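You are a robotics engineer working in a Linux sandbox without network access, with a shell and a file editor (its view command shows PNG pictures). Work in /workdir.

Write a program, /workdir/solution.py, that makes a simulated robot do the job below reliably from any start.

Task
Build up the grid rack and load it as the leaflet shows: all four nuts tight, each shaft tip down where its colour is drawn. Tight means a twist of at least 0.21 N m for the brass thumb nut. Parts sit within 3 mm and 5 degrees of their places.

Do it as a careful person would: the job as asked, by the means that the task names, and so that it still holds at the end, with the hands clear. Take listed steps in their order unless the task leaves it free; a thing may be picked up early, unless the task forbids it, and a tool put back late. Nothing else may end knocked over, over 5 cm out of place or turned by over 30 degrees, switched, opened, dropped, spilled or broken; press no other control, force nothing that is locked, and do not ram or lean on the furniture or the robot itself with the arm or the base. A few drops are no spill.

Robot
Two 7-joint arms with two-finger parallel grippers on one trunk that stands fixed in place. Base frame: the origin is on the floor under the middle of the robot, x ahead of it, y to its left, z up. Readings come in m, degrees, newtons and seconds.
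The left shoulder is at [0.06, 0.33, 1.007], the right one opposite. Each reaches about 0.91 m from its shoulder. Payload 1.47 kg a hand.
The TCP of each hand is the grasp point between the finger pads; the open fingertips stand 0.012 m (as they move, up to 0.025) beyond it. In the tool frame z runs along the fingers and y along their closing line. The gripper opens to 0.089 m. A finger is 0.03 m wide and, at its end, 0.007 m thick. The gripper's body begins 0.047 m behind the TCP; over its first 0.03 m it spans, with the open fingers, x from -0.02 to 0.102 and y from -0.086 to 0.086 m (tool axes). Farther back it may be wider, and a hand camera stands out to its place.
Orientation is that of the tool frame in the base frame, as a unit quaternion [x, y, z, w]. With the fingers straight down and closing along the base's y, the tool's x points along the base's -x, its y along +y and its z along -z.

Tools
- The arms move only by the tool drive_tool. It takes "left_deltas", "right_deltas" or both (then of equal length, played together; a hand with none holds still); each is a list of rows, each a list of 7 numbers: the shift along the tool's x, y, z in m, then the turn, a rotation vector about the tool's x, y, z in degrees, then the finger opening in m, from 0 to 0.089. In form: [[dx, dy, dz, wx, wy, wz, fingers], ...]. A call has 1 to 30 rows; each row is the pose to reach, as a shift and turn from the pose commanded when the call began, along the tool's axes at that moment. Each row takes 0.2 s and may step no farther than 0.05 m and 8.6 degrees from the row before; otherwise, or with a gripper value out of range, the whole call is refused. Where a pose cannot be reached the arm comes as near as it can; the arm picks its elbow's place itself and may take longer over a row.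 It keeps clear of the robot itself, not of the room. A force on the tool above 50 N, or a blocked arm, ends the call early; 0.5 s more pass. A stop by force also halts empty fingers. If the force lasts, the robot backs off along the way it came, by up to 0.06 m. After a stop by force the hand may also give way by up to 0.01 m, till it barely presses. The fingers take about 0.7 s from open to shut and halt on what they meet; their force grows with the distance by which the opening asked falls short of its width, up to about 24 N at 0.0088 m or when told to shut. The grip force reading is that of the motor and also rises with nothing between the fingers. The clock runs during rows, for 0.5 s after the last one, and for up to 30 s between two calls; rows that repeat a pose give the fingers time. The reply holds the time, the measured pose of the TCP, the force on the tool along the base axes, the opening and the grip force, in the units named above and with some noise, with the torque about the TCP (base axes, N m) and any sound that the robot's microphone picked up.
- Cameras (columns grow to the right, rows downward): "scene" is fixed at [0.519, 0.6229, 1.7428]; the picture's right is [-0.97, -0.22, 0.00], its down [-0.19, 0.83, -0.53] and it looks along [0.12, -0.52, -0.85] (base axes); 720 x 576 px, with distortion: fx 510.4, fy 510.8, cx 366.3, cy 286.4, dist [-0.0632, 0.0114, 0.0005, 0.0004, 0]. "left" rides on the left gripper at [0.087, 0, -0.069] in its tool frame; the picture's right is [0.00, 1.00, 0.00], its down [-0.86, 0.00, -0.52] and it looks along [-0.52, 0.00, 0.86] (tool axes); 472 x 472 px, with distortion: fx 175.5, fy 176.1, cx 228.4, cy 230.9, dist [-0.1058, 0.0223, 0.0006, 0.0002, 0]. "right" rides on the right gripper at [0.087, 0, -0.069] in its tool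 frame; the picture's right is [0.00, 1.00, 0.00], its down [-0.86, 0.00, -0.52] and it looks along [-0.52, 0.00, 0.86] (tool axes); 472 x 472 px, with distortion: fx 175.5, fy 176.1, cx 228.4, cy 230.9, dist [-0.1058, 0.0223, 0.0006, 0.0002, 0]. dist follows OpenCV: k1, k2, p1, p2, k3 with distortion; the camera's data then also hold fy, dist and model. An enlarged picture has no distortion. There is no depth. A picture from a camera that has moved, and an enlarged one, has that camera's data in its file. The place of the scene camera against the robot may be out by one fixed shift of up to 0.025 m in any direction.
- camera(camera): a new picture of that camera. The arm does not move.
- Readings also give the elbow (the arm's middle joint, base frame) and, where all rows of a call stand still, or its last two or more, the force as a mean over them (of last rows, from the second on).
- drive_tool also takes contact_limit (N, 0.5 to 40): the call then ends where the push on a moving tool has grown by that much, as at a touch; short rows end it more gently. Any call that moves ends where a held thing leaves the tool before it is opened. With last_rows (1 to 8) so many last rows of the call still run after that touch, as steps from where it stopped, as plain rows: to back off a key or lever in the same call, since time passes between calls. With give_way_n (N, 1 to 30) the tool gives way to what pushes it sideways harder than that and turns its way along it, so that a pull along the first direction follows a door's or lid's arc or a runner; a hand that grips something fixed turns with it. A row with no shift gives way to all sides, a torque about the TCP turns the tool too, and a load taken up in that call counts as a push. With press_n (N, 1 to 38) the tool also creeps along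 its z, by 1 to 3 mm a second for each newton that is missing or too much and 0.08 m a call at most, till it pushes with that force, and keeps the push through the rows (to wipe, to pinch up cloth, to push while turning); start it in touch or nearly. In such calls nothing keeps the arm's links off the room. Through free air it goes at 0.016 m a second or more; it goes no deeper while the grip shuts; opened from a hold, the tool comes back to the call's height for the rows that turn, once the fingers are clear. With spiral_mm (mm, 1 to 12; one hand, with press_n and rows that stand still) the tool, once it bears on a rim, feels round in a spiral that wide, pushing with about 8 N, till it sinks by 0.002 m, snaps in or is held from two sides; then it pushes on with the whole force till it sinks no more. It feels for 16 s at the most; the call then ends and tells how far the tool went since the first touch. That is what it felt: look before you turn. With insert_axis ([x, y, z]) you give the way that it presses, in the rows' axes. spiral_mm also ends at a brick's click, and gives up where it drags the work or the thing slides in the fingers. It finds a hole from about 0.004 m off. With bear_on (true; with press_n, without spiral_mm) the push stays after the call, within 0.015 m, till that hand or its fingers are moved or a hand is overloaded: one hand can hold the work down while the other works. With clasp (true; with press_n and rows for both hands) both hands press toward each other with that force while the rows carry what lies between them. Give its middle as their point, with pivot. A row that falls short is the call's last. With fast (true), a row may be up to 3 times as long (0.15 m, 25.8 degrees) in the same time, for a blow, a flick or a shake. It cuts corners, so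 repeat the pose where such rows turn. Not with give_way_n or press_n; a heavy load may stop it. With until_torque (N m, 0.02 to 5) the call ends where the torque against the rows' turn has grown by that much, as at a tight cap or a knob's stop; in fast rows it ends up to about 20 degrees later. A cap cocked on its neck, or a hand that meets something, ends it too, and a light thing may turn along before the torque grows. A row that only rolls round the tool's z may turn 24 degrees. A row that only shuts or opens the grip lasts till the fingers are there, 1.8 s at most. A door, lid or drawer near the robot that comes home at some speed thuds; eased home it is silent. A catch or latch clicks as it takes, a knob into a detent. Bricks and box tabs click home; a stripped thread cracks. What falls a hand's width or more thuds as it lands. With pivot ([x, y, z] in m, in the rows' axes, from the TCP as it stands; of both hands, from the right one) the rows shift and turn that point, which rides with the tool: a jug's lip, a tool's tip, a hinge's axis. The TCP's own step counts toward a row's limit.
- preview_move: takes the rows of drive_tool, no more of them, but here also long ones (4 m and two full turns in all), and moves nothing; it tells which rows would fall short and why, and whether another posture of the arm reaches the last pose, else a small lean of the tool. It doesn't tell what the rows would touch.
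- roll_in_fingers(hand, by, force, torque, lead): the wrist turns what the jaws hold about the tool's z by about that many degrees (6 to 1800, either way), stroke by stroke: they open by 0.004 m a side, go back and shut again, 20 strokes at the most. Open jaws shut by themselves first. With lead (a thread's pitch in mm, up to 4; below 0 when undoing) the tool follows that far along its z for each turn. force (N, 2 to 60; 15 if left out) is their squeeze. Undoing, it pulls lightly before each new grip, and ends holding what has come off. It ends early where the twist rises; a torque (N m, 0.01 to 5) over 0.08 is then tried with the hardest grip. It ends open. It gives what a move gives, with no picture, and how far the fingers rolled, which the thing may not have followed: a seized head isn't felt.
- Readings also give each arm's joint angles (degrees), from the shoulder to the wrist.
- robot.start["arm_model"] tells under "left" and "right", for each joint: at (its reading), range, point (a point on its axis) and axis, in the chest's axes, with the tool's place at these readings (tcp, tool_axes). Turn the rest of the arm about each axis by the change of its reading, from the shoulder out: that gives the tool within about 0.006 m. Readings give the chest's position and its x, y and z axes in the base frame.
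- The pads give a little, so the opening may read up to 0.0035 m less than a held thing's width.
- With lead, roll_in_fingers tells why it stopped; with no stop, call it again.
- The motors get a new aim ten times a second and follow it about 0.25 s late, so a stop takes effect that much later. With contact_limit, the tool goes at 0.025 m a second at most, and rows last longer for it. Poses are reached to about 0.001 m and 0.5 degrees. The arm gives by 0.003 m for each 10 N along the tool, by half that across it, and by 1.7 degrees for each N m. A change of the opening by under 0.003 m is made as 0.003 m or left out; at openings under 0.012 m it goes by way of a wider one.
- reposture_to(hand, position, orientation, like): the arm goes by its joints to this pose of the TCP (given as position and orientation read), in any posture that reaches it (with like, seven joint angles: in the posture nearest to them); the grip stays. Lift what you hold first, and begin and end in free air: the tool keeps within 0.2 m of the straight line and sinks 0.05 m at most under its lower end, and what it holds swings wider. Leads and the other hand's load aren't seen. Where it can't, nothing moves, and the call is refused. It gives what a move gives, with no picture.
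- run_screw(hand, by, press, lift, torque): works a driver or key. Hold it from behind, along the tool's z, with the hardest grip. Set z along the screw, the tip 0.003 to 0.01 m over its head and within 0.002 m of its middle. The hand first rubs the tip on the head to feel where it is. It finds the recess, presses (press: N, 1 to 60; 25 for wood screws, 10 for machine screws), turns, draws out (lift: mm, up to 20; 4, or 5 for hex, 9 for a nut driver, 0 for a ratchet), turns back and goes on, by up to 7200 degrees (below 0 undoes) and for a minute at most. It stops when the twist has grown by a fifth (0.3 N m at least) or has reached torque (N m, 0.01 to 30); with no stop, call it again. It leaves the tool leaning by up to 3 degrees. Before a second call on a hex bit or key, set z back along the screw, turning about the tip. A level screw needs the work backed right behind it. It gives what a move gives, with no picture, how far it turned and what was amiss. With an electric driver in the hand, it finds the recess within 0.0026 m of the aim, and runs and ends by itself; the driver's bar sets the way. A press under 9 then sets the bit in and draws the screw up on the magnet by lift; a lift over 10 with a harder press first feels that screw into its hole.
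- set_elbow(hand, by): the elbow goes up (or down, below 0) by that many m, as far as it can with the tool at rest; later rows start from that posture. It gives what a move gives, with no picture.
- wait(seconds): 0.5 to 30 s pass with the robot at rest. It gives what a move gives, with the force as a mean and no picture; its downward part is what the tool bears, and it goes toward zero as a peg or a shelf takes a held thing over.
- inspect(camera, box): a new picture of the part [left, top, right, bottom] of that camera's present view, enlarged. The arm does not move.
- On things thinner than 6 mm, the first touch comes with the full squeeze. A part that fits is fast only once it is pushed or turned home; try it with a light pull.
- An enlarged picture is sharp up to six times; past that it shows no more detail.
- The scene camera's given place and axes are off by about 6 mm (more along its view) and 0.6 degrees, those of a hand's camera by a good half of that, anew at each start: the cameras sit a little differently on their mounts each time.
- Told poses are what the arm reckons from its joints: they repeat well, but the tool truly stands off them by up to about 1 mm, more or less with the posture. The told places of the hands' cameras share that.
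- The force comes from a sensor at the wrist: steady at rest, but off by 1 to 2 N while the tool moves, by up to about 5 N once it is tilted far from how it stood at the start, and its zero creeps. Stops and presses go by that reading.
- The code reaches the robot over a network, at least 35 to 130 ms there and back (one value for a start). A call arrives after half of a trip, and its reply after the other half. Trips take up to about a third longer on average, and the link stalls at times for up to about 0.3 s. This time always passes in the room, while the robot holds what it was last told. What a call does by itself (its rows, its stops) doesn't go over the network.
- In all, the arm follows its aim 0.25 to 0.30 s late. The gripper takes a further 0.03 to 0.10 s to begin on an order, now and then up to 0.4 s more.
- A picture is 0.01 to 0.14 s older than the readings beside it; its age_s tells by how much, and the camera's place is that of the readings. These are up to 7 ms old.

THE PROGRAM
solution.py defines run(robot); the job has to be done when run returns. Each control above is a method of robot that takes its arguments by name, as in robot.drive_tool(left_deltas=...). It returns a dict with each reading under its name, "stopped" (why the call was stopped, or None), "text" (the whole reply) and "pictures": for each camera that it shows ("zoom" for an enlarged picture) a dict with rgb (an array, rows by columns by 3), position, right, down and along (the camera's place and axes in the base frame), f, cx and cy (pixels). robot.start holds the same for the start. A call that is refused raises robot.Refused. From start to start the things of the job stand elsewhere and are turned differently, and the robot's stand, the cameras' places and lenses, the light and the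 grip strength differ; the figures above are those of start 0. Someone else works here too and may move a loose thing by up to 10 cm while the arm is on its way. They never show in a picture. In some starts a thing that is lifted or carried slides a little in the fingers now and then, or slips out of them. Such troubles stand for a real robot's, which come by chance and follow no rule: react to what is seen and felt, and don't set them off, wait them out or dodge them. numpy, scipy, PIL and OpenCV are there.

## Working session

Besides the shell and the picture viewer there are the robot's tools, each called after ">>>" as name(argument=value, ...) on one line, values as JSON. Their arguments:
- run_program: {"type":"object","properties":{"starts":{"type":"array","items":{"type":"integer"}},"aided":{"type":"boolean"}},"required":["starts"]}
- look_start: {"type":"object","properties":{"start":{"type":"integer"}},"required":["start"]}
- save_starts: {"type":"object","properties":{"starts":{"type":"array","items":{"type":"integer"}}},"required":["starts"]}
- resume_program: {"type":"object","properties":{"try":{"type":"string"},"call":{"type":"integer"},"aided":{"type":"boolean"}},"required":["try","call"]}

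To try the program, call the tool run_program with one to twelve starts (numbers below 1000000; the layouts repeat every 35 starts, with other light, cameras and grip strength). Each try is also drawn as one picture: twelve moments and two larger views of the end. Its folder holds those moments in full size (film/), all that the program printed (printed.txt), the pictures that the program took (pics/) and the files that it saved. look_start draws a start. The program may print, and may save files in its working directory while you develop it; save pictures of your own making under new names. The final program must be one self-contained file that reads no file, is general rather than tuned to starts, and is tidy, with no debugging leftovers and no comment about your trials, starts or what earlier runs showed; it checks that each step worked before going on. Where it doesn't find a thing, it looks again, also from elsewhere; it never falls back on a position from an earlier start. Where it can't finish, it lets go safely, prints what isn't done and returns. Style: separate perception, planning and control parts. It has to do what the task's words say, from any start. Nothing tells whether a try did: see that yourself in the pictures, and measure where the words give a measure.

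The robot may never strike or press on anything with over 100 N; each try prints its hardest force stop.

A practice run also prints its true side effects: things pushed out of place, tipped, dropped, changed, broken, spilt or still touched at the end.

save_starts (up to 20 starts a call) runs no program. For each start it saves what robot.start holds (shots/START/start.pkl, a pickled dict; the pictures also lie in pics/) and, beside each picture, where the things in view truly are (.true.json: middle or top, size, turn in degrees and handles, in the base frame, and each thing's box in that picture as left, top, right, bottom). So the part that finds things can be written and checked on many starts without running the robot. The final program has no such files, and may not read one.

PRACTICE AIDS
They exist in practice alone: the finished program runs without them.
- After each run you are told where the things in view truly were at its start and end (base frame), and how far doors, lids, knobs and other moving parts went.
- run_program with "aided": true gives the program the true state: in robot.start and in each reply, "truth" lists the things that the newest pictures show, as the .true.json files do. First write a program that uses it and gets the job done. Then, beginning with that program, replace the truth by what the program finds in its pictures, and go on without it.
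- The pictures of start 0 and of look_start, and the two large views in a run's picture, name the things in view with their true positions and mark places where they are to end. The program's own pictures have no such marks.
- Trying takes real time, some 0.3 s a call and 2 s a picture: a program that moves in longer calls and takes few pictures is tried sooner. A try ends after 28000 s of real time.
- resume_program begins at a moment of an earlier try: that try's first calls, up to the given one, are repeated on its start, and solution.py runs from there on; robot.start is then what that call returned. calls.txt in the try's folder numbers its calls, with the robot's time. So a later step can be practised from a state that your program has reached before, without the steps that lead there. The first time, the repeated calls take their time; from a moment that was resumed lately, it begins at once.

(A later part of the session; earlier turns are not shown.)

```bash
cd /workdir && sed -n 1,330p src/c_plan.py
```

```text
# ---------------------------------------------------------------------------
# Planning
# ---------------------------------------------------------------------------
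def tool_axes(yaw, tilt):
    """The tool with its camera on top and its closing line level, leaning from
    straight down by tilt so that it points toward the heading yaw."""
    return rotation(UP, yaw) @ rotation([0, 1, 0], -tilt) @ np.diag([1.0, -1.0, -1.0])


def tool_at(point, yaw, tilt, in_tool=(0.0, 0.0, 0.0)):
    """The tool pose that brings a point of the tool frame to the given point."""
    axes = tool_axes(yaw, tilt)
    return Pose(np.asarray(point, float) - axes @ np.asarray(in_tool, float), axes)


def fingertip(opening):
    """How far the fingertips stand beyond the TCP; they swing on links."""
    return np.sqrt(0.055 ** 2 - (opening / 2 - 0.009) ** 2) - 0.030


def finger_spheres(opening):
    tip, half = fingertip(opening), opening / 2
    pads = [(x, half + 0.0035, tip - back, 0.004) for x in (-0.0115, 0.0, 0.0115) for back in (0.0035, 0.013, 0.024, 0.035)]
    backs = [(0.0, half + 0.007, tip - back, 0.008) for back in (0.02, 0.032)]
    return np.vstack([np.array(pads + backs) * [1, side, 1, 1] for side in (-1, 1)])


def hand_spheres(opening):
    """The hand without its fingers as rows of x, y, z and radius in the tool frame."""
    tip, half = fingertip(opening), opening / 2
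    middle = [(0.090, 0, -0.073, 0.022), (0.060, 0, -0.095, 0.012), (-0.046, 0, -0.094, 0.022), (-0.046, 0, -0.115, 0.022),
              (0, 0, -0.069, 0.023), (0, 0, -0.165, 0.042), (0, 0, -0.205, 0.044), (0, 0, -0.245, 0.046),
              (0, -0.044, -0.172, 0.011)]
    links = [(0, half + 0.011, tip - 0.047, 0.013), (0, half + 0.025, tip - 0.062, 0.013),
             (0, 0.0495 + 0.65 * half, -0.041 - 0.72 * half, 0.011)]
    housing = [(x, y, -0.059, 0.012) for x in (-0.011, 0.011) for y in (0.02, 0.04)]
    housing += [(0, 0.028, -0.082, 0.027), (0, 0.022, -0.104, 0.033), (0, 0.012, -0.130, 0.040)]
    return np.vstack([middle, *(np.array(links + housing) * [1, side, 1, 1] for side in (-1, 1))])


def pad_corners(opening):
    return np.array([(x * FINGER_HALF_WIDTH, y * (opening / 2 + FINGER_THICKNESS), fingertip(opening))
                     for x in (-1, 1) for y in (-1, 1)])


def part_spheres(part):
    """Spheres all over a part."""
    if part.kind == PLATE:
        return np.array([[*at(part.pose, x * PLATE_HALF[0], y * PLATE_HALF[1]), 0.012]
                         for x in np.linspace(-0.9, 0.9, 9) for y in np.linspace(-0.93, 0.93, 13)])
    if part.kind == NUT:
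        return np.array([[*point, NUT_HEIGHT / 2] for point in placed(part.pose, ring(0.0075, z=-0.0065, count=6))])
    return np.array([[*at(part.pose, 0, 0, -depth), radius] for top, bottom, radius in part.kind.stretches
                     for depth in np.linspace(top + 0.8 * radius, bottom - 0.8 * radius, int((bottom - top) / radius / 1.2))])


# A box has three half sizes; a cylinder has a radius and half its length.
Solid = namedtuple("Solid", "frame half")


def slab(frame, half, bottom, top):
    return Solid(Pose(at(frame, 0, 0, (bottom + top) / 2), frame.R), np.array([*half, (top - bottom) / 2]))


def part_solids(part):
    if part.kind == PLATE:
        return [slab(part.pose, PLATE_HALF, -PLATE_THICKNESS, 0.0)]
    return [slab(part.pose, [radius], -bottom, -top) for top, bottom, radius in part.kind.stretches]


def depth_outside(points, solid):
    local = (points - solid.frame.p) @ solid.frame.R
    if len(solid.half) == 2:
        local = np.stack([np.hypot(local[..., 0], local[..., 1]), local[..., 2]], -1)
    out = np.abs(local) - solid.half
    beyond = np.maximum(out, 0)
    return np.sqrt(np.einsum("...i,...i", beyond, beyond)) + np.minimum(out.max(-1), 0)


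def clearance(centres, radii, solids, enough=0.06):
    """The least gap between spheres (the last axis but one) and the solids, where that is less than enough."""
    points = centres.reshape(-1, 3)
    radii = np.broadcast_to(radii, centres.shape[:-1]).ravel()
    gap = np.full(len(points), enough)
    for solid in solids:
        extent = np.abs(solid.frame.R) @ solid.half[[0, -2, -1]]
        near = np.nonzero(points[:, 2] - radii < solid.frame.p[2] + extent[2] + enough)[0]
        near = near[np.abs(points[near, 1] - solid.frame.p[1]) - radii[near] < extent[1] + enough]
        gap[near] = np.minimum(gap[near], depth_outside(points[near], solid) - radii[near])
    return gap.reshape(centres.shape[:-1]).min(-1)


def gaps(many, spheres, solids, enough=0.06):
    """The clearance of spheres that ride on the tool, for each of many poses."""
    return clearance(many.p[:, None] + spheres[:, :3] @ many.R.transpose(0, 2, 1), spheres[:, 3], solids, enough)


class ArmModel:
    """Kinematics of one arm; every method works on many postures at once."""

    def __init__(self, start, side):
        self.side, model = side, start["arm_model"][side]
        chest, axes = np.array(start["chest position"]), np.array(start["chest axes"])
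        self.zero = np.array(model["at"])
        self.low, self.high = np.array(model["range"]).T
        self.points = chest + np.array(model["point"]) @ axes
        self.axes = np.array([unit(axis) for axis in model["axis"]]) @ axes
        self.tcp = chest + np.array(model["tcp"]) @ axes
        self.tool = Rotation.from_matrix((np.array(model["tool_axes"]) @ axes).T).as_matrix()
        self.cross = np.array([np.cross(np.eye(3), axis) for axis in self.axes])
        self.shoulder = self.points[0]
        self.stretch = (np.linalg.norm(self.points[3] - self.shoulder)
                        + np.linalg.norm(self.points[4] - self.points[3]))
        wrist = self.tool.T @ (self.tcp - self.points[4])
        self.wrist_back, self.wrist_aside = wrist[2], np.hypot(wrist[0], wrist[1])

    def bearing(self, point):
        return heading(point - self.shoulder)

    def spare_reach(self, pose):
        """How much farther the arm could stretch with the tool at this pose."""
        forward = pose.R[..., 2]
        back = pose.p - forward * self.wrist_back - self.shoulder
        ahead = (back * forward).sum(-1)
        aside = np.linalg.norm(np.cross(back, forward), axis=-1)
        return self.stretch - np.hypot(ahead, aside - self.wrist_aside)

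    def forward(self, joints):
        """TCP, tool axes, and a point and an axis for each joint."""
        change = np.radians(joints - self.zero)[:, :, None, None]
        turns = np.eye(3) + np.sin(change) * self.cross + (1 - np.cos(change)) * (self.cross @ self.cross)
        turn, shift = np.tile(np.eye(3), (len(joints), 1, 1)), np.zeros((len(joints), 3))
        points, axes = [], []
        for k in range(7):
            points.append(turn @ self.points[k] + shift)
            axes.append(turn @ self.axes[k])
            turn = turn @ turns[:, k]
            shift = points[-1] - turn @ self.points[k]
        return turn @ self.tcp + shift, turn @ self.tool, np.stack(points, 1), np.stack(axes, 1)

    @staticmethod
    def jacobian(tcp, points, axes):
        return np.concatenate([np.cross(axes, tcp[:, None] - points), 0.2 * axes], 2)

    def solve(self, pose, joints, rounds):
        """Least joint motion toward a pose, as the arm itself moves; also gives the miss."""
        for k in range(rounds + 1):
            tcp, tool, points, axes = self.forward(joints)
            turn = Rotation.from_matrix(pose.R @ tool.transpose(0, 2, 1)).as_rotvec()
            error = np.hstack([pose.p - tcp, 0.2 * turn])
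            miss = np.linalg.norm(error, axis=1)
            if k == rounds or miss.max() < 2e-4:
                break
            jacobian = self.jacobian(tcp, points, axes)
            normal = jacobian.transpose(0, 2, 1) @ jacobian
            normal += (2e-5 + 0.1 * miss ** 2)[:, None, None] * np.eye(6)
            step = np.degrees(jacobian @ np.linalg.solve(normal, error[:, :, None]))[:, :, 0]
            step /= np.maximum(1, np.abs(step).max(1, keepdims=True) / 15)
            joints = np.clip(joints + step, self.low + 3, self.high - 3)
        return joints, miss

    def postures(self, pose):
        """Many postures, with the elbow roughly on top, that reach a pose."""
        swing = self.zero[0] + self.axes[0, 2] * wrapped(
            self.bearing(pose.p) - heading(np.cross(self.axes[1], UP)))
        middle = np.array([wrapped(swing), 20, 0, 100, 0, 10, 0])
        spread = np.array([60, 40, 70, 40, 70, 70, 70])
        seeds = middle + spread * np.random.default_rng(0).uniform(-1, 1, (64, 7))
        joints, miss = self.solve(pose, np.vstack([middle, seeds]), 40)
        return joints[miss < 5e-4]

    def follow(self, joints, poses):
        """The postures along a way (poses by postures by 7) and the worst miss of each."""
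        track, worst = [joints], np.zeros(len(joints))
        for pose in poses:
            joints, miss = self.solve(pose, joints, 4)
            track.append(joints)
            worst = np.maximum(worst, miss)
        return np.array(track), worst

    def agility(self, joints):
        """How freely the tool can move in its worst direction; zero where the arm is singular."""
        tcp, _, points, axes = self.forward(joints)
        return np.linalg.svd(self.jacobian(tcp, points, axes), compute_uv=False)[:, -1]

    def link_spheres(self, joints):
        """Centres and radii of spheres along the upper arm, the forearm and the wrist."""
        tcp, tool, points, _ = self.forward(joints)
        elbow, wrist = points[:, 3], points[:, 4]
        centres = [elbow + (wrist - elbow) * t for t in (0, 0.25, 0.5, 0.75, 1)]
        centres += [(elbow + self.shoulder) / 2, (wrist + tcp - tool[:, :, 2] * self.wrist_back) / 2]
        return np.stack(centres, 1), np.array([0.07, 0.06, 0.055, 0.052, 0.052, 0.07, 0.05])

    def all_spheres(self, joints, hand):
        """The links' spheres together with spheres that ride on the tool."""
        tcp, tool, _, _ = self.forward(joints)
        centres, radii = self.link_spheres(joints)
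        riding = tcp[:, None] + hand[:, :3] @ tool.transpose(0, 2, 1)
        return np.concatenate([centres, riding], 1), np.concatenate([radii, hand[:, 3]])

    def strain(self, joints, poses, solids):
        """How ill each posture suits the way through the poses; infinite if not at all."""
        way = along(poses, 0.025, 6.0)
        track, miss = self.follow(joints, way)
        margin = np.minimum(track - self.low, self.high - track)
        cost = (np.maximum(0, 45 - margin.min(0)) ** 2).sum(1) / 400
        cost += np.maximum(0, 45 - track[:, :, 3].min(0)) ** 2 / 200
        twist = np.abs(track[:, :, [2, 4]]).max(0)
        cost += ((twist / [60, 70]) ** 2 + (twist / 80) ** 4).sum(1)
        agility = self.agility(track.reshape(-1, 7)).reshape(track.shape[:2]).min(0)
        cost += (np.maximum(0, 0.035 - agility) / 0.015) ** 2
        if way:
            steps = np.linalg.norm(np.diff(track, axis=0), axis=2)
            cost += steps.mean(0) / 10 + steps.max(0) ** 2 / 400
        centres, radii = self.link_spheres(track.reshape(-1, 7))
        gap = clearance(centres, radii, solids).reshape(track.shape[:2]).min(0)
        elbow = centres[:, 0].reshape(*track.shape[:2], 3) - self.shoulder
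        wrist = centres[:, 4].reshape(*track.shape[:2], 3) - self.shoulder
        aside = np.cross(UP, wrist)
        swing = np.abs((elbow * aside).sum(2)) / np.linalg.norm(aside, axis=2)
        cost += (swing.max(0) / 0.16) ** 2 + np.maximum(0, 0.05 - gap) ** 2 / 0.0003
        cost += np.maximum(0, 0.03 - elbow[:, :, 2].min(0)) * 30
        return np.where((miss < 0.0015) & (gap > 0.005), cost, np.inf)

    def best_posture(self, poses, solids, now):
        """The posture in which to begin the way through the poses, and its strain."""
        joints = self.postures(poses[0])
        if not len(joints):
            return None, np.inf
        cost = self.strain(joints, poses, solids)
        best = np.argmin(cost + np.abs(joints - now).max(1) / 150)
        return joints[best], cost[best]


class Bench:
    """Where the things are."""

    def __init__(self, rack):
        self.rack = rack
        self.fixtures = {}
        self.loose, self.built, self.lost = [], [], []

    @property
    def table(self):
        return self.rack.p[2] - TABLE_DEPTH

    def at(self, x, y, z):
        return at(self.rack, x, y, z)

    def obstacles(self, but=None):
        """All that stands on the table, but for one part."""
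        solids = [slab(self.rack, PLATE_HALF, -TABLE_DEPTH, 0), slab(self.rack, (0.075, 0.148), -TABLE_DEPTH, -0.01)]
        solids += [slab(upright(self.at(*corner, 0), 0), [STUD_RADIUS], 0, STUD_HEIGHT) for corner in CORNERS]
        solids += [solid for fixture in self.fixtures.values() for solid in fixture]
        return solids + [solid for part in self.loose + self.built if part is not but for solid in part_solids(part)]

    def solids(self, but=None):
        return [slab(self.rack, (1.0, 1.0), -0.2, -TABLE_DEPTH), *self.obstacles(but)]

    def without(self, part):
        bench = copy.copy(self)
        bench.loose = [other for other in self.loose if other is not part]
        return bench

    def finished(self):
        """The bench as it will be once the grid plate is on the rack."""
        bench = copy.copy(self)
        bench.loose = [part for part in self.loose if part.kind not in (SPACER, PLATE)]
        bench.fixtures = {**self.fixtures, "rack": [slab(self.rack, PLATE_HALF, 0, DECK_HEIGHT)]}
        return bench

    def enter(self, parts):
        """Takes newly seen parts for loose ones."""
        self.loose = apart(self.built + parts + self.loose)[len(self.built):]

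    def enter_holders(self):
        """Notes the pegs, the stand and the tray in which the parts are laid out."""
        solids = self.fixtures["holders"] = []

        def block(point, yaw, half, height):
            solids.append(slab(upright(np.append(point[:2], self.table), yaw), half, 0, height))

        for part in self.loose:
            if part.kind == SPACER:
                block(part.middle, heading(self.rack.R[:, 0]), (0.018, 0.033), SPACER_STAND_HEIGHT)
                block(part.middle, 0, [STUD_RADIUS], 0.038)
            elif part.kind == PLATE:
                for y, half in ((-0.04, (0.08, 0.006)), (0.04, (0.08, 0.006)), (0.0, (0.006, 0.04))):
                    block(at(part.pose, 0, y), heading(part.pose.R[:, 0]), half, PLATE_STAND_HEIGHT)
            elif part.kind != NUT:
                for depth, half, height in ((0.004, 0.004, 0.028), (0.1665, 0.0065, 0.045), (0.087, 0.087, 0.003)):
                    block(at(part.pose, 0, 0, -depth), heading(part.pose.R[:, 2]), (half, 0.029), height)

    def explains(self, sighting, kind):
        """Whether the leaflet, or a known part that looks alike, lies on a line of sight."""
        alike = [part for part in self.loose + self.built
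                 if part.kind == kind or (kind == SPACER and part.kind.colour in SHAFTS)]
        if clearance(sighting.line, 0.0, [solid for part in alike for solid in part_solids(part)]) < -0.001:
            return True
        return clearance(sighting.line, 0.0, self.fixtures.get("leaflet", [])) < 0.0


def within_reach(model, pose):
    """A pose drawn toward the shoulder as far as the arm is too short."""
    for _ in range(20):
        if model.spare_reach(pose) < 0.012:
            pose = shifted(pose, -0.01 * level(model.bearing(pose.p)))
    return pose


def rising(model, pose, height):
    """A way from a pose up to a height, as straight as the arm's reach allows."""
    rises = np.linspace(0, height - pose.p[2], int(max(0.0, height - pose.p[2]) / 0.035 + 1.9))[1:]
    return [pose] + [within_reach(model, shifted(pose, UP * rise)) for rise in rises]


def viewpoint(model, target, swing, slant, distance, bench):
    """A free tool pose whose camera sees the target from about this far, slanting from straight down."""
    yaw = model.bearing(target) + swing
    lens = target + rotation(level(yaw - 90), slant) @ UP * distance
    for tilt in range(int(15 + slant), 66, 5):
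        pose = tool_at(lens, yaw, tilt, CAMERA_IN_TOOL)
        if model.spare_reach(pose) > 0.03:
            break
    spheres = np.vstack([finger_spheres(FULL_OPENING), hand_spheres(FULL_OPENING)])
    poses = stacked([within_reach(model, shifted(pose, UP * rise)) for rise in np.arange(0, 0.25, 0.03)])
    return among(poses, np.minimum(gaps(poses, spheres, bench.solids()), 0.03).argmax())


def clear_route(model, joints, start, goal, spheres, bench):
```

```bash
cd /workdir && sed -n 331,650p src/c_plan.py
```

```text
    """The lowest way from start to goal that keeps the arm and its load well clear."""
    solids = bench.solids()
    ends = stacked([start, goal])
    narrow = gaps(ends, spheres, solids) - 0.002
    for height in np.arange(min(ends.p[:, 2]), bench.table + 0.45, 0.03):
        up, down = rising(model, start, height), rising(model, goal, height)[::-1]
        across = stacked(between(up[-1], down[0], 0.01, 3.0))
        away = np.linalg.norm(across.p[:, None] - ends.p, axis=2)
        if (gaps(across, spheres, solids) >= np.minimum(0.02, (narrow + away / 5).min(1))).all():
            track, _ = model.follow(joints[None], along(up + down, 0.04, 8.0))
            links = clearance(*model.link_spheres(track[:, 0]), solids)
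            if links.min() > min(0.015, links[0] - 0.005, links[-1] - 0.005):
                break
    return up + down


ROUTE_STEP = 0.015
ROUTE_MARGIN = 0.012


def lowest_heights(spots, axes, spheres, bench):
    """How far down the tool can come over each spot on the table."""
    solids = bench.solids()
    heights, steps = np.full(len(spots), bench.table + 0.45), np.full(len(spots), 0.02)
    going = np.arange(len(spots))
    while len(going):
        trial = heights[going] - steps[going]
        spare = gaps(Pose(np.column_stack([spots[going], trial]), axes[going]), spheres, solids) - ROUTE_MARGIN
        going = going[spare > -0.002]
        heights[going], steps[going] = trial[spare > -0.002], np.maximum(spare[spare > -0.002], 0.005)
    return heights


def low_route(model, start, goal, spheres, bench):
    """The way for an upright load that keeps it low over the table and far from the table's edge."""
    ends = np.array([start.p[:2], goal.p[:2]])
    lines = [np.arange(low, high, ROUTE_STEP) for low, high in zip(ends.min(0) - (0.04, 0.1), ends.max(0) + (0.12, 0.1))]
    spots = np.vstack([ends, np.stack(np.meshgrid(*lines), -1).reshape(-1, 2)])
    away = np.linalg.norm(spots[:, None] - ends, axis=2)
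    turn = Rotation.from_matrix(start.R.T @ goal.R).as_rotvec()
    axes = start.R @ Rotation.from_rotvec(np.outer(away[:, 0] / (away.sum(1) + 1e-9), turn)).as_matrix()
    heights = lowest_heights(spots, axes, spheres, bench)
    heights[:2] = np.maximum(heights[:2], (start.p[2], goal.p[2]))
    poses = Pose(np.column_stack([spots, heights]), axes)
    inward = (poses.p - bench.rack.p) @ bench.rack.R[:, 0] - TABLE_FRONT
    risk = (0.02 + heights - heights.min()) * (1 + 8 * np.exp(-inward / 0.06))
    risk[model.spare_reach(poses) < 0.012] *= 100
    a, b = cKDTree(spots).query_pairs(1.5 * ROUTE_STEP, output_type="ndarray").T
    lengths = np.linalg.norm(spots[a] - spots[b], axis=1) + np.abs(heights[a] - heights[b]) + 1e-6
    _, onward = dijkstra(csr_matrix((lengths * (risk[a] + risk[b]), (a, b)), (len(spots),) * 2),
                         directed=False, indices=1, return_predecessors=True)
    path = [0]
    while path[-1] != 1:
        path.append(onward[path[-1]])
    raised = maximum_filter1d(heights[path], 3)
    return [start, *(Pose(np.append(spots[k], height), axes[k]) for k, height in zip(path, raised)), goal]


def withdrawn(pose, distance):
    """A pose, or many, drawn back along the fingers."""
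    return Pose(pose.p - pose.R[..., 2] * distance, pose.R)


def standing(held, point, yaw):
    """The tool pose, heading yaw, that stands a held part upright with its top at a point."""
    axes = rotation(UP, yaw - 90 - heading(held.R[1])) @ held.R.T
    return Pose(point - axes @ held.p, axes)


def room(model, many, opening, bench):
    """How freely the hand stands at each of many poses; its pads may come close to the table."""
    fingers = gaps(many, finger_spheres(opening), bench.obstacles(), 0.015)
    body = gaps(many, hand_spheres(opening), bench.solids(), 0.015)
    return np.minimum(np.minimum(fingers, body), model.spare_reach(many) - 0.002)


def ease(model, many):
    """How readily the arm swings to each of many poses and turns the closing line there, up to zero."""
    natural = np.cross(many.p - model.shoulder, UP)
    natural /= np.linalg.norm(natural, axis=1, keepdims=True)
    turn = np.arccos(np.clip((many.R[:, :, 1] * natural).sum(1), -1, 1))
    return -np.degrees(turn + np.abs(np.arcsin(natural[:, 0]))) / 25


# Ways to hold a round part: tool poses in its frame with their merits, its width and the opening to come with.
Holds = namedtuple("Holds", "poses merits width opening")
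# A way to take a part; held is the part's frame in the tool's.
Grip = namedtuple("Grip", "side pose approach held width opening space merit")
Drag = namedtuple("Drag", "side pose shift merit")
LEAST_SPACE = 0.0025
ROLLS = np.array([rotation(UP, roll) for roll in range(0, 360, 10)])


def holds(kind, width, opening, rows):
    """Holds from rows of a depth on the part's axis, the tool's tilt to it, the tool's point there and a merit."""
    poses = stacked([tool_at(-UP * depth, 0, tilt, point) for depth, tilt, point, _ in rows])
    free = gaps(poses, hand_spheres(width), part_solids(Part(kind, upright([0, 0, 0], 0)))) > 0.002
    return Holds(among(poses, free), np.array([row[3] for row in rows])[free], width, opening)


NUT_OPENING = 0.037
NUT_PAD_HEIGHT = 0.003


def nut_pads(tilt):
    """The point of the tool frame that stands on a nut's axis, level with the pads' lowest corner."""
    inward = FINGER_HALF_WIDTH * np.clip(1 - tilt / 35, 0.1, 1)
    slope = np.radians(tilt)
    return np.array([inward * np.cos(slope) - FINGER_HALF_WIDTH, 0.0, inward * np.sin(slope) + fingertip(2 * NUT_RADIUS)])


SPACER_OPENING = 0.045
HEAD_OPENING = 0.056
PAD_ENDS = [(x, 0.0, 0.0185) for x in (-0.008, 0.0, 0.008)]
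# At this tilt the hand's camera looks straight down a spacer's bore.
SPACER_HOLDS = holds(SPACER, 2 * SPACER_RADIUS, SPACER_OPENING, [(0.014, 51.6, (0, 0, 0), 0.0)])
NUT_HOLDS = holds(NUT, 2 * NUT_RADIUS, NUT_OPENING,
                  [(NUT_HEIGHT - NUT_PAD_HEIGHT, tilt, nut_pads(tilt), -abs(tilt - 45) / 12) for tilt in range(10, 66, 5)])
HEAD_HOLDS = holds(SHAFTS["red"], 2 * HEAD_RADIUS, HEAD_OPENING, [(0.014, tilt, (0, 0, 0), -tilt / 5) for tilt in (50, 55, 60)])
BODY_HOLDS = holds(SHAFTS["red"], 2 * BODY_RADIUS, 0.048,
                   [(0.081, tilt, (0, 0, z), (90 - tilt) / 6 - z * 200) for tilt in range(90, 125, 5) for z in (-0.002, 0.006, 0.013)])
ANY_SPACER_HOLDS = holds(SPACER, 2 * SPACER_RADIUS, 0.036,
                         [(depth, tilt, point, -depth * 30) for depth in (0.016, 0.035, 0.053)
                          for tilt in (-90, -75, -60, -45, 45, 60, 70, 80, 90, 105) for point in PAD_ENDS])
ANY_NUT_HOLDS = holds(NUT, 2 * NUT_RADIUS, NUT_OPENING,
                      [(NUT_DISC / 2, tilt, point, -abs(point[0]) * 50) for tilt in range(-180, 180, 10) for point in PAD_ENDS])
ANY_SHAFT_HOLDS = holds(SHAFTS["red"], 2 * BODY_RADIUS, 0.048,
                        [(0.081, tilt, (0, 0, z), -z * 200) for tilt in (-90, -75, -60, -45, 90, 105, 120, 135) for z in (0.006, 0.013)])


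def grips(model, part, choice, bench, each=3):
    """Ways for one arm to take a round part by these holds, a few of each, best first."""
    bench = bench.without(part)
    hold = np.tile(np.arange(len(choice.merits)), len(ROLLS))
    poses = compose(part.pose, Pose((choice.poses.p @ ROLLS.transpose(0, 2, 1)).reshape(-1, 3),
                                    (ROLLS[:, None] @ choice.poses.R).reshape(-1, 3, 3)))
    merit = choice.merits[hold] + ease(model, poses)
    lowest = poses.p[:, 2] + (poses.R[:, 2] @ pad_corners(choice.opening).T).min(1)
    able = np.nonzero((lowest > bench.table + 0.0015) & (poses.R[:, 2, 2] < 0.1) & (np.abs(poses.R[:, 2, 1]) < 0.7))[0]
    able = able[np.argsort(-np.minimum(room(model, among(poses, able), choice.opening, bench), 0.012) * 1000 - merit[able])]
    able = np.array([k for index in np.unique(hold[able]) for k in able[hold[able] == index][:each]], int)
    poses, merit = among(poses, able), merit[able]
    upward = UP - poses.R[:, :, 1] * poses.R[:, 2:, 1]
    found = []
    for back, rise in ((0.0, 0.045), (0.04, 0.025)):
        shift = upward * rise - poses.R[:, :, 2] * back
        space = np.min([room(model, shifted(poses, shift * share), choice.opening, bench) for share in (0, 0.3, 0.6, 1)], axis=0)
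        for k in range(len(able)):
            pose = among(poses, k)
            found.append(Grip(model.side, pose, shifted(pose, shift[k]), compose(inverse(pose), part.pose), choice.width,
                              choice.opening, space[k], min(space[k], 0.012) * 1000 + merit[k] - back * 10))
    return sorted(found, key=lambda grip: -grip.merit)


def free_grips(models, part, choice, bench, each=3):
    """The grips of these arms that have room, best first."""
    found = [grip for model in models for grip in grips(model, part, choice, bench, each) if grip.space > LEAST_SPACE]
    return sorted(found, key=lambda grip: -grip.merit)


def nut_space(models, nut, bench):
    """How much room the roomiest grip on a nut leaves."""
    return max((grip.space for model in models for grip in grips(model, nut, NUT_HOLDS, bench, 1)), default=-1.0)


def rests(part):
    """Leans at which a part may be set down to advantage, with their merits."""
    if part.kind == NUT:
        return [(lean, -abs(lean) / 8) for lean in range(-100, 101, 10) if abs(lean) <= max(0, part.lean - 40)]
    return [(0, 0.0), (-90, -12.0), (90, -12.0)] if part.kind == SPACER else [(-90, 0.0), (90, 0.0)]


def set_down(model, part, held, opening, bench):
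    """The best tool pose at which to set a held part down in front of the rack, and its merit."""
    bench = bench.without(part)
    bench.fixtures = bench.finished().fixtures if part.kind == NUT else bench.fixtures
    tilt = np.degrees(np.arctan2(held.R[0, 2], -held.R[2, 2]))
    riding = Part(part.kind, held)
    rims = np.vstack([placed(held, ring(radius, z=-depth, count=12)) for *depths, radius in part.kind.stretches for depth in depths])
    spots = np.array([bench.at(-0.145, y, -TABLE_DEPTH) for y in np.linspace(-0.16, 0.16, 11)])
    best = None, -np.inf
    for lean, merit in rests(part):
        if not -30 <= wrapped(tilt + lean) <= 90:
            continue
        swings = range(-90, 91, 30) if abs(lean) < 90 or part.kind == NUT else (-90, 90)
        axes = np.array([tool_axes(heading(bench.rack.R[:, 0]) + swing, tilt + lean) for swing in swings])
        rest, pads = ((axes[0, 2] @ points.T).min() for points in (rims, pad_corners(opening)))
        for hover in max(0.0, rest - pads + 0.0015) + np.array([0.0, 0.004]):
            places = spots[:, None] - axes @ riding.middle * [1, 1, 0] + UP * (hover - rest)
            poses = Pose(places.reshape(-1, 3), np.tile(axes, (len(spots), 1, 1)))
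            space = np.minimum(room(model, poses, opening, bench), gaps(poses, part_spheres(riding), bench.obstacles()) - 0.015)
            merits = merit + np.minimum(space, 0.012) * 1000 + ease(model, poses) - hover * 500
            merits -= np.linalg.norm(poses.p - part.middle, axis=1) * 5 + np.where(space > LEAST_SPACE, 0, np.inf)
            if merits.max() > best[1]:
                best = among(poses, merits.argmax()), merits.max()
    return best


def transfers(models, part, bench):
    """Pairs of a grip on a part and a pose at which to set it down where it is better to take, best first."""
    if part.kind == NUT:
        options = [(part, NUT_HOLDS if part.lean < 15 else ANY_NUT_HOLDS)]
    elif part.kind == SPACER:
        options = [(part, ANY_SPACER_HOLDS), (part.reversed(), ANY_SPACER_HOLDS)]
    else:
        options = [(part, ANY_SHAFT_HOLDS)]
    found, bench = [], bench.without(part)
    for (end, choice), model in itertools.product(options, models):
        for grip in free_grips([model], end, choice, bench, 1)[:40]:
            down, merit = set_down(model, end, grip.held, grip.opening, bench)
            if down is not None:
                found.append((grip.merit + merit, grip, down))
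    return [(grip, down) for _, grip, down in sorted(found, key=lambda entry: -entry[0])]


DRAG_AXES = np.array([tool_axes(swing, tilt) @ rotation(UP, roll) for swing in range(-90, 91, 10)
                      for tilt in range(10, 66, 5) for roll in range(-90, 91, 15)])


def nut_drags(models, nut, bench):
    """Ways to hook a corner of the shut fingers into a nut's bore and drag it to more room, best first."""
    bench = bench.without(nut)
    bore = nut.middle + UP * NUT_HEIGHT / 2
    shifts = [level(yaw) * length for yaw in range(0, 360, 20) for length in (0.02, 0.04, 0.07, 0.11)]
    shifts = [shift for shift in shifts
              if clearance(nut.middle + np.outer(np.linspace(0.4, 1, 7), shift), NUT_RADIUS, bench.obstacles()) > 0.003
              and (nut.middle + shift - bench.rack.p) @ bench.rack.R[:, 0] > TABLE_FRONT + 0.04]

    def space_after(shift):
        return nut_space(models, Part(NUT, upright(bore + shift, 0.0)), bench)

    before, drags = space_after(np.zeros(3)), []
    for model in models:
        axes = rotation(UP, model.bearing(bore)) @ DRAG_AXES
        spots = pad_corners(0.0) @ axes.transpose(0, 2, 1)
        poses = Pose(bore - spots[np.arange(len(spots)), spots[:, :, 2].argmin(1)], axes)
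        space = np.min([room(model, shifted(poses, UP * rise), 0.0, bench) for rise in (-0.001, 0.03)], axis=0)
        poses = among(poses, [k for k in np.argsort(-space)[:60] if space[k] > LEAST_SPACE])
        for shift in shifts if len(poses.p) else []:
            way = [shift * share - UP * 0.001 for share in np.linspace(0, 1, 7)] + [UP * 0.03, shift + UP * 0.03]
            space = np.min([room(model, shifted(poses, step), 0.0, bench) for step in way], axis=0)
            after = space_after(shift) if space.max() > LEAST_SPACE else before
            if after > before + 0.002:
                merit = min(space.max(), 0.007) + min(after, 0.01) - 0.02 * np.linalg.norm(shift)
                drags.append(Drag(model.side, among(poses, space.argmax()), shift, merit))
    return sorted(drags, key=lambda drag: -drag.merit)


def turning_axes(model, foot, bench):
    """Heading, tilt and half stroke with which an arm best turns a nut with its pads at this point; or None."""
    yaw = model.bearing(foot)
    for half, tilt in ((65, 0), (55, 10), (50, 20), (45, 30), (35, 30), (35, 40), (30, 48)):
        stroke = [tool_at(foot, yaw + swing, tilt, nut_pads(tilt)) for swing in np.linspace(-half, half, 7)]
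        way = [shifted(stroke[3], UP * 0.03), *stroke]
        if (model.spare_reach(stacked(way)).min() > 0.015
                and gaps(stacked(way), hand_spheres(NUT_OPENING), bench.solids()).min() > 0.005
                and model.best_posture(way, bench.solids(), model.zero)[1] < 30):
            return yaw, tilt, half
    return None


PLATE_OPENING = 0.0756
PLATE_WIDTH = 0.050


def plate_hold(lean, depth):
    """The tool's pose in the plate's frame, with one finger this deep in each of the middle holes."""
    axes = rotation([0, 1, 0], -lean) @ tool_axes(-90, 15 - lean / 2)
    return Pose(axes[:, 2] * (-depth - (pad_corners(PLATE_WIDTH) @ axes[2]).min()) / axes[2, 2], axes)


def plate_over_studs(rack, pitch):
    return Pose(at(rack, 0, 0, STUD_HEIGHT + 0.008 + pitch * 0.0013), rack.R @ rotation([0, 1, 0], -pitch))


def plate_grip(model, plate, bench):
    """The grip on the grid plate that leans forward as far as it takes to get over the studs."""
    depth = min(0.024, plate.pose.p[2] - bench.table - 0.002)
    lean = next((lean for lean in range(20) if model.spare_reach(
        compose(plate_over_studs(bench.rack, min(4, max(0, lean - 5))), plate_hold(lean, depth))) > 0.008), 20)
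    frame = plate.pose if plate.pose.R[0, 0] > 0 else Pose(plate.pose.p, plate.pose.R @ rotation(UP, 180))
    pose = compose(frame, plate_hold(lean, depth))
    return Grip(model.side, pose, withdrawn(pose, 0.04), inverse(plate_hold(lean, depth)), PLATE_WIDTH, PLATE_OPENING, 0.0, 0.0)


def plate_pitch(model, held, rack):
    """How far the held grid plate has to be pitched for the arm to get it over the studs."""
    return next((pitch for pitch in range(4) if model.spare_reach(compose(plate_over_studs(rack, pitch), inverse(held))) > 0.008), 4)


def head_hold(model, seat):
    """A shaft's frame in the tool's, for the steepest hold on its head with which the arm gets it over a seat."""
    options = [inverse(among(HEAD_HOLDS.poses, k)) for k in range(len(HEAD_HOLDS.merits))]
    return next((held for held in options
                 if model.spare_reach(standing(held, seat + UP * 0.16, model.bearing(seat))) > 0.02), options[-1])


def handover(giver, taker, held, wanted, bench):
    """The giver's and the taker's pose at which a shaft changes hands: low, and far from the table's edge.

    held and wanted are the shaft's frame in the giver's and in the taker's tool frame."""
    solids = bench.solids()
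    spheres = np.vstack([hand_spheres(0.06), part_spheres(Part(SHAFTS["red"], held))])
    for height, x, y, yaw in itertools.product(np.arange(0.225, 0.4, 0.02), (0.0, -0.04, -0.08, -0.12), (-0.2, -0.1, 0.0), (75, 90)):
        cap = bench.at(x, y, height)
        given, taken = standing(held, cap, yaw), standing(wanted, cap, yaw - 125)
        if giver.spare_reach(given) > 0.02 and taker.spare_reach(shifted(taken, UP * 0.08)) > 0.015:
            way = [given, withdrawn(given, 0.12)]
            if gaps(stacked(way), spheres, solids).min() > 0.015 and giver.best_posture(way, solids, giver.zero)[1] < 15:
                return given, taken
    raise Failure("there is no room to pass a shaft from hand to hand")


def search_pattern(yaw, step, rings):
    """Level shifts by which to feel for a hole: rings round the aim, each beginning along the heading yaw."""
    shifts = [np.zeros(3)]
    for k in range(1, rings + 1):
        shifts += [level(yaw + turn) * step * k for turn in sorted(np.arange(0, 360, 60 / k), key=lambda turn: abs(wrapped(turn, 180)))]
    return shifts
```

```bash
cd /workdir && cat src/d_control.py
```

```text
# ---------------------------------------------------------------------------
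# Control
# ---------------------------------------------------------------------------
class Link:
    """The robot together with its newest readings."""

    def __init__(self, robot):
        self.robot = robot
        self.readings = dict(robot.start)

    def call(self, control, **arguments):
        try:
            reply = getattr(self.robot, control)(**arguments)
        except self.robot.Refused as refusal:
            raise Failure(f"{control} was refused: {refusal}") from refusal
        self.readings.update(reply)
        return reply


class Hand:
    """One arm with its gripper. held is the part in its fingers, in the tool frame."""

    def __init__(self, link, side, bench):
        self.link, self.side, self.bench = link, side, bench
        self.model = ArmModel(link.robot.start, side)
        self.aim, self.grip = self.pose, FULL_OPENING
        self.held, self.taken_at = None, None

    def reading(self, name):
        return np.array(self.link.readings[f"{self.side}_{name}"], float)

    @property
    def pose(self):
        return Pose(self.reading("position"), Rotation.from_quat(self.reading("orientation")).as_matrix())

    @property
    def joints(self):
        return self.reading("joint angles")

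    @property
    def opening(self):
        return float(self.reading("opening"))

    @property
    def load(self):
        """The held part in the base frame."""
        return Part(self.held.kind, compose(self.pose, self.held.pose))

    def spheres(self, opening=0.0):
        opening = max(opening, self.opening)
        spheres = [finger_spheres(opening), hand_spheres(opening)]
        return np.vstack(spheres + [part_spheres(self.held)] if self.held else spheres)

    def hold(self, kind, pose):
        """Notes where the part in the fingers is now."""
        self.held = Part(kind, compose(inverse(self.pose), pose))

    def part_from_load(self):
        """From now on the load has to be seen again before it counts as anywhere."""
        self.bench.lost.append(self.load)
        self.held = None

    def drive(self, steps, **options):
        """Plays (pose, opening) steps, 30 a call. Gives the reason of an early end, or None."""
        for first in range(0, len(steps), 30):
            poses, openings = zip(*steps[first:first + 30])
            rows = []
            for pose, opening in zip(poses, openings):
                local = compose(inverse(self.aim), pose)
                rows.append([*local.p.tolist(), *Rotation.from_matrix(local.R).as_rotvec(degrees=True).tolist(), opening])
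            stopped = self.link.call("drive_tool", **{f"{self.side}_deltas": rows}, **options)["stopped"]
            self.grip = openings[-1]
            self.aim = nearest_on([self.aim, *poses], self.pose) if stopped else poses[-1]
            if self.held and (self.opening < 0.006 or "left the tool" in (stopped or "")):
                self.aim = self.pose
                self.part_from_load()
                raise Failure(f"the {self.bench.lost[-1].kind.name} slipped out of the fingers")
            if stopped:
                return stopped
        return None

    def move(self, *poses, step=0.035, angle=7.0, opening=None, rest=0, **options):
        """Goes through the poses in straight lines, and stays at the last for some rows."""
        opening = self.grip if opening is None else opening
        way = along([self.aim, *poses], step, angle) + [poses[-1]] * rest
        return self.drive([(pose, opening) for pose in way], **options)

    def float_to(self, *poses, **options):
        """A move that ends at rest in free air, where the measured pose is the one to count on from."""
        stopped = self.move(*poses, rest=3, **options)
        self.aim = self.pose
        return stopped

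    def glide(self, *poses, **options):
        """A move through free air, which has to arrive."""
        stopped = self.float_to(*poses, **options)
        if stopped or np.linalg.norm(self.pose.p - poses[-1].p) > 0.006:
            raise Failure(f"the {self.side} hand did not get where it was sent ({stopped or 'out of reach'})")

    def settle(self, pose, within=0.0006):
        """Goes to a pose nearby and takes out what is left of the miss."""
        for _ in range(3):
            if np.linalg.norm(self.pose.p - pose.p) < within and angle_between(self.pose.R, pose.R) < 0.4:
                break
            self.float_to(pose, step=0.012)

    def fingers(self, opening):
        self.drive([(self.aim, opening)])

    def feel_to(self, goal, limit=5.0, step=0.004):
        """Goes toward a pose till it touches something; gives the distance that was left."""
        self.move(goal, step=step, contact_limit=limit)
        return np.linalg.norm(self.pose.p - goal.p)

    def feel_in(self, above, shifts, depth, slack, limit):
        """Lowers the load from a pose, with one shift after another, till it goes in; gives that pose."""
        for shift in shifts:
            start = shifted(above, shift)
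            self.settle(start)
            if self.feel_to(shifted(start, -UP * depth), limit, 0.002) < slack:
                return start
            self.float_to(start, step=0.005)
        raise Failure(f"the {self.held.kind.name} did not go in")

    def shut_on(self, width):
        """Shuts the fingers; whether they met a part of this width."""
        self.fingers(0.0)
        return width - 0.006 < self.opening < width + 0.003

    def let_go(self, opening, clear):
        """Opens the fingers and moves them away by the shift clear."""
        self.part_from_load()
        self.fingers(opening)
        self.float_to(within_reach(self.model, shifted(self.pose, clear)), step=0.015)

    def reposture(self, pose, joints):
        """Swings the arm by its joints into a posture; False if that way is not free."""
        swing = np.linspace(self.joints, joints, 20)
        if clearance(*self.model.all_spheres(swing, self.spheres()), self.bench.solids()).min() < 0.02:
            return False
        try:
            self.link.call("reposture_to", hand=self.side, position=pose.p.tolist(),
                           orientation=Rotation.from_matrix(pose.R).as_quat().tolist(), like=joints.tolist())
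        except Failure:
            return False
        self.aim = self.pose
        return True

    def travel(self, way, opening=None):
        """Goes round all obstacles to the first pose of a way, in a posture that suits the whole way."""
        model, bench, spheres = self.model, self.bench, self.spheres(opening or 0.0)
        pace = {"step": 0.02, "angle": 5.0} if self.held else {}
        route = clear_route(model, self.joints, self.pose, way[0], spheres, bench)
        strain = model.strain(self.joints[None], route + way[1:], bench.solids())[0]
        if strain > (80 if self.held else 5):
            gate = rising(model, way[0], bench.table + 0.34)[-1]
            joints, eased = model.best_posture([gate, *way], bench.solids(), self.joints)
            if eased < strain - 2:
                self.float_to(*rising(model, self.pose, gate.p[2]), **pace)
                if not self.reposture(gate, joints):
                    self.float_to(*clear_route(model, self.joints, self.pose, gate, spheres, bench), **pace)
                    self.reposture(gate, joints)
                route = clear_route(model, self.joints, self.pose, way[0], spheres, bench)
        if opening is not None and len(route) > 2 and route[1].p[2] > route[0].p[2]:
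            self.move(route.pop(1), **pace)
        self.glide(*route[1:], opening=opening, **pace)

    def carry(self, *way):
        """Brings the load to the first pose of a way, low over the table where it stays upright and the arm allows that."""
        load = self.held.pose.R[:, 2]
        if self.held.kind != PLATE and (self.pose.R @ load) @ (way[0].R @ load) > 0.9:
            route = low_route(self.model, self.pose, way[0], self.spheres(), self.bench)
            if self.model.strain(self.joints[None], [*route, *way[1:]], self.bench.solids())[0] < 80:
                return self.glide(*route[1:], step=0.016, angle=5.0)
        return self.travel(list(way))


class Eye:
    """A camera, on a hand or fixed in the room."""

    def __init__(self, link, name, hands):
        self.link, self.name, self.hands = link, name, hands
        self.mount, self.cast = np.zeros(6), 1.0
        self.first = link.robot.start["pictures"][name]
        self.place = compose(inverse(self.carrier()), View(self.first).told)

    def carrier(self):
        return self.hands[self.name].pose if self.name in self.hands else upright([0, 0, 0], 0)

    def blockers(self):
        """Spheres of both arms, but for those of this camera's own housing."""
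        parts = [hand.model.link_spheres(hand.joints[None]) for hand in self.hands.values()]
        spheres = [np.column_stack([centres[0], radii]) for centres, radii in parts]
        for hand in self.hands.values():
            own = np.vstack([finger_spheres(hand.opening), hand_spheres(hand.opening)])
            spheres.append(np.column_stack([placed(hand.pose, own), own[:, 3]]))
        spheres = np.vstack(spheres)
        lens = compose(self.carrier(), self.place).p
        return spheres[np.linalg.norm(spheres[:, :3] - lens, axis=1) > spheres[:, 3] + 0.005]

    def view(self):
        picture = self.link.call("camera", camera=self.name)["pictures"][self.name]
        return View(picture, self.mount, self.cast, self.blockers())

    def zoom(self, centre, radius):
        """An enlarged picture of a ball of this radius."""
        whole = View(self.first)
        whole.pose = nudged(compose(self.carrier(), self.place), self.mount)
        outline = ring(radius, count=12)[:, :3] @ whole.pose.R.T + centre
        pixels = np.clip(whole.project(outline), 0, whole.size)
        side = np.clip(np.ptp(pixels, axis=0).max(), whole.size.min() / 8, whole.size.min())
        corner = np.clip((pixels.min(0) + pixels.max(0) - side) / 2, 0, whole.size - side)
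        box = [int(value) for value in (*corner, *(corner + side))]
        picture = self.link.call("inspect", camera=self.name, box=box)["pictures"]["zoom"]
        return View(picture, self.mount, self.cast, self.blockers())
```

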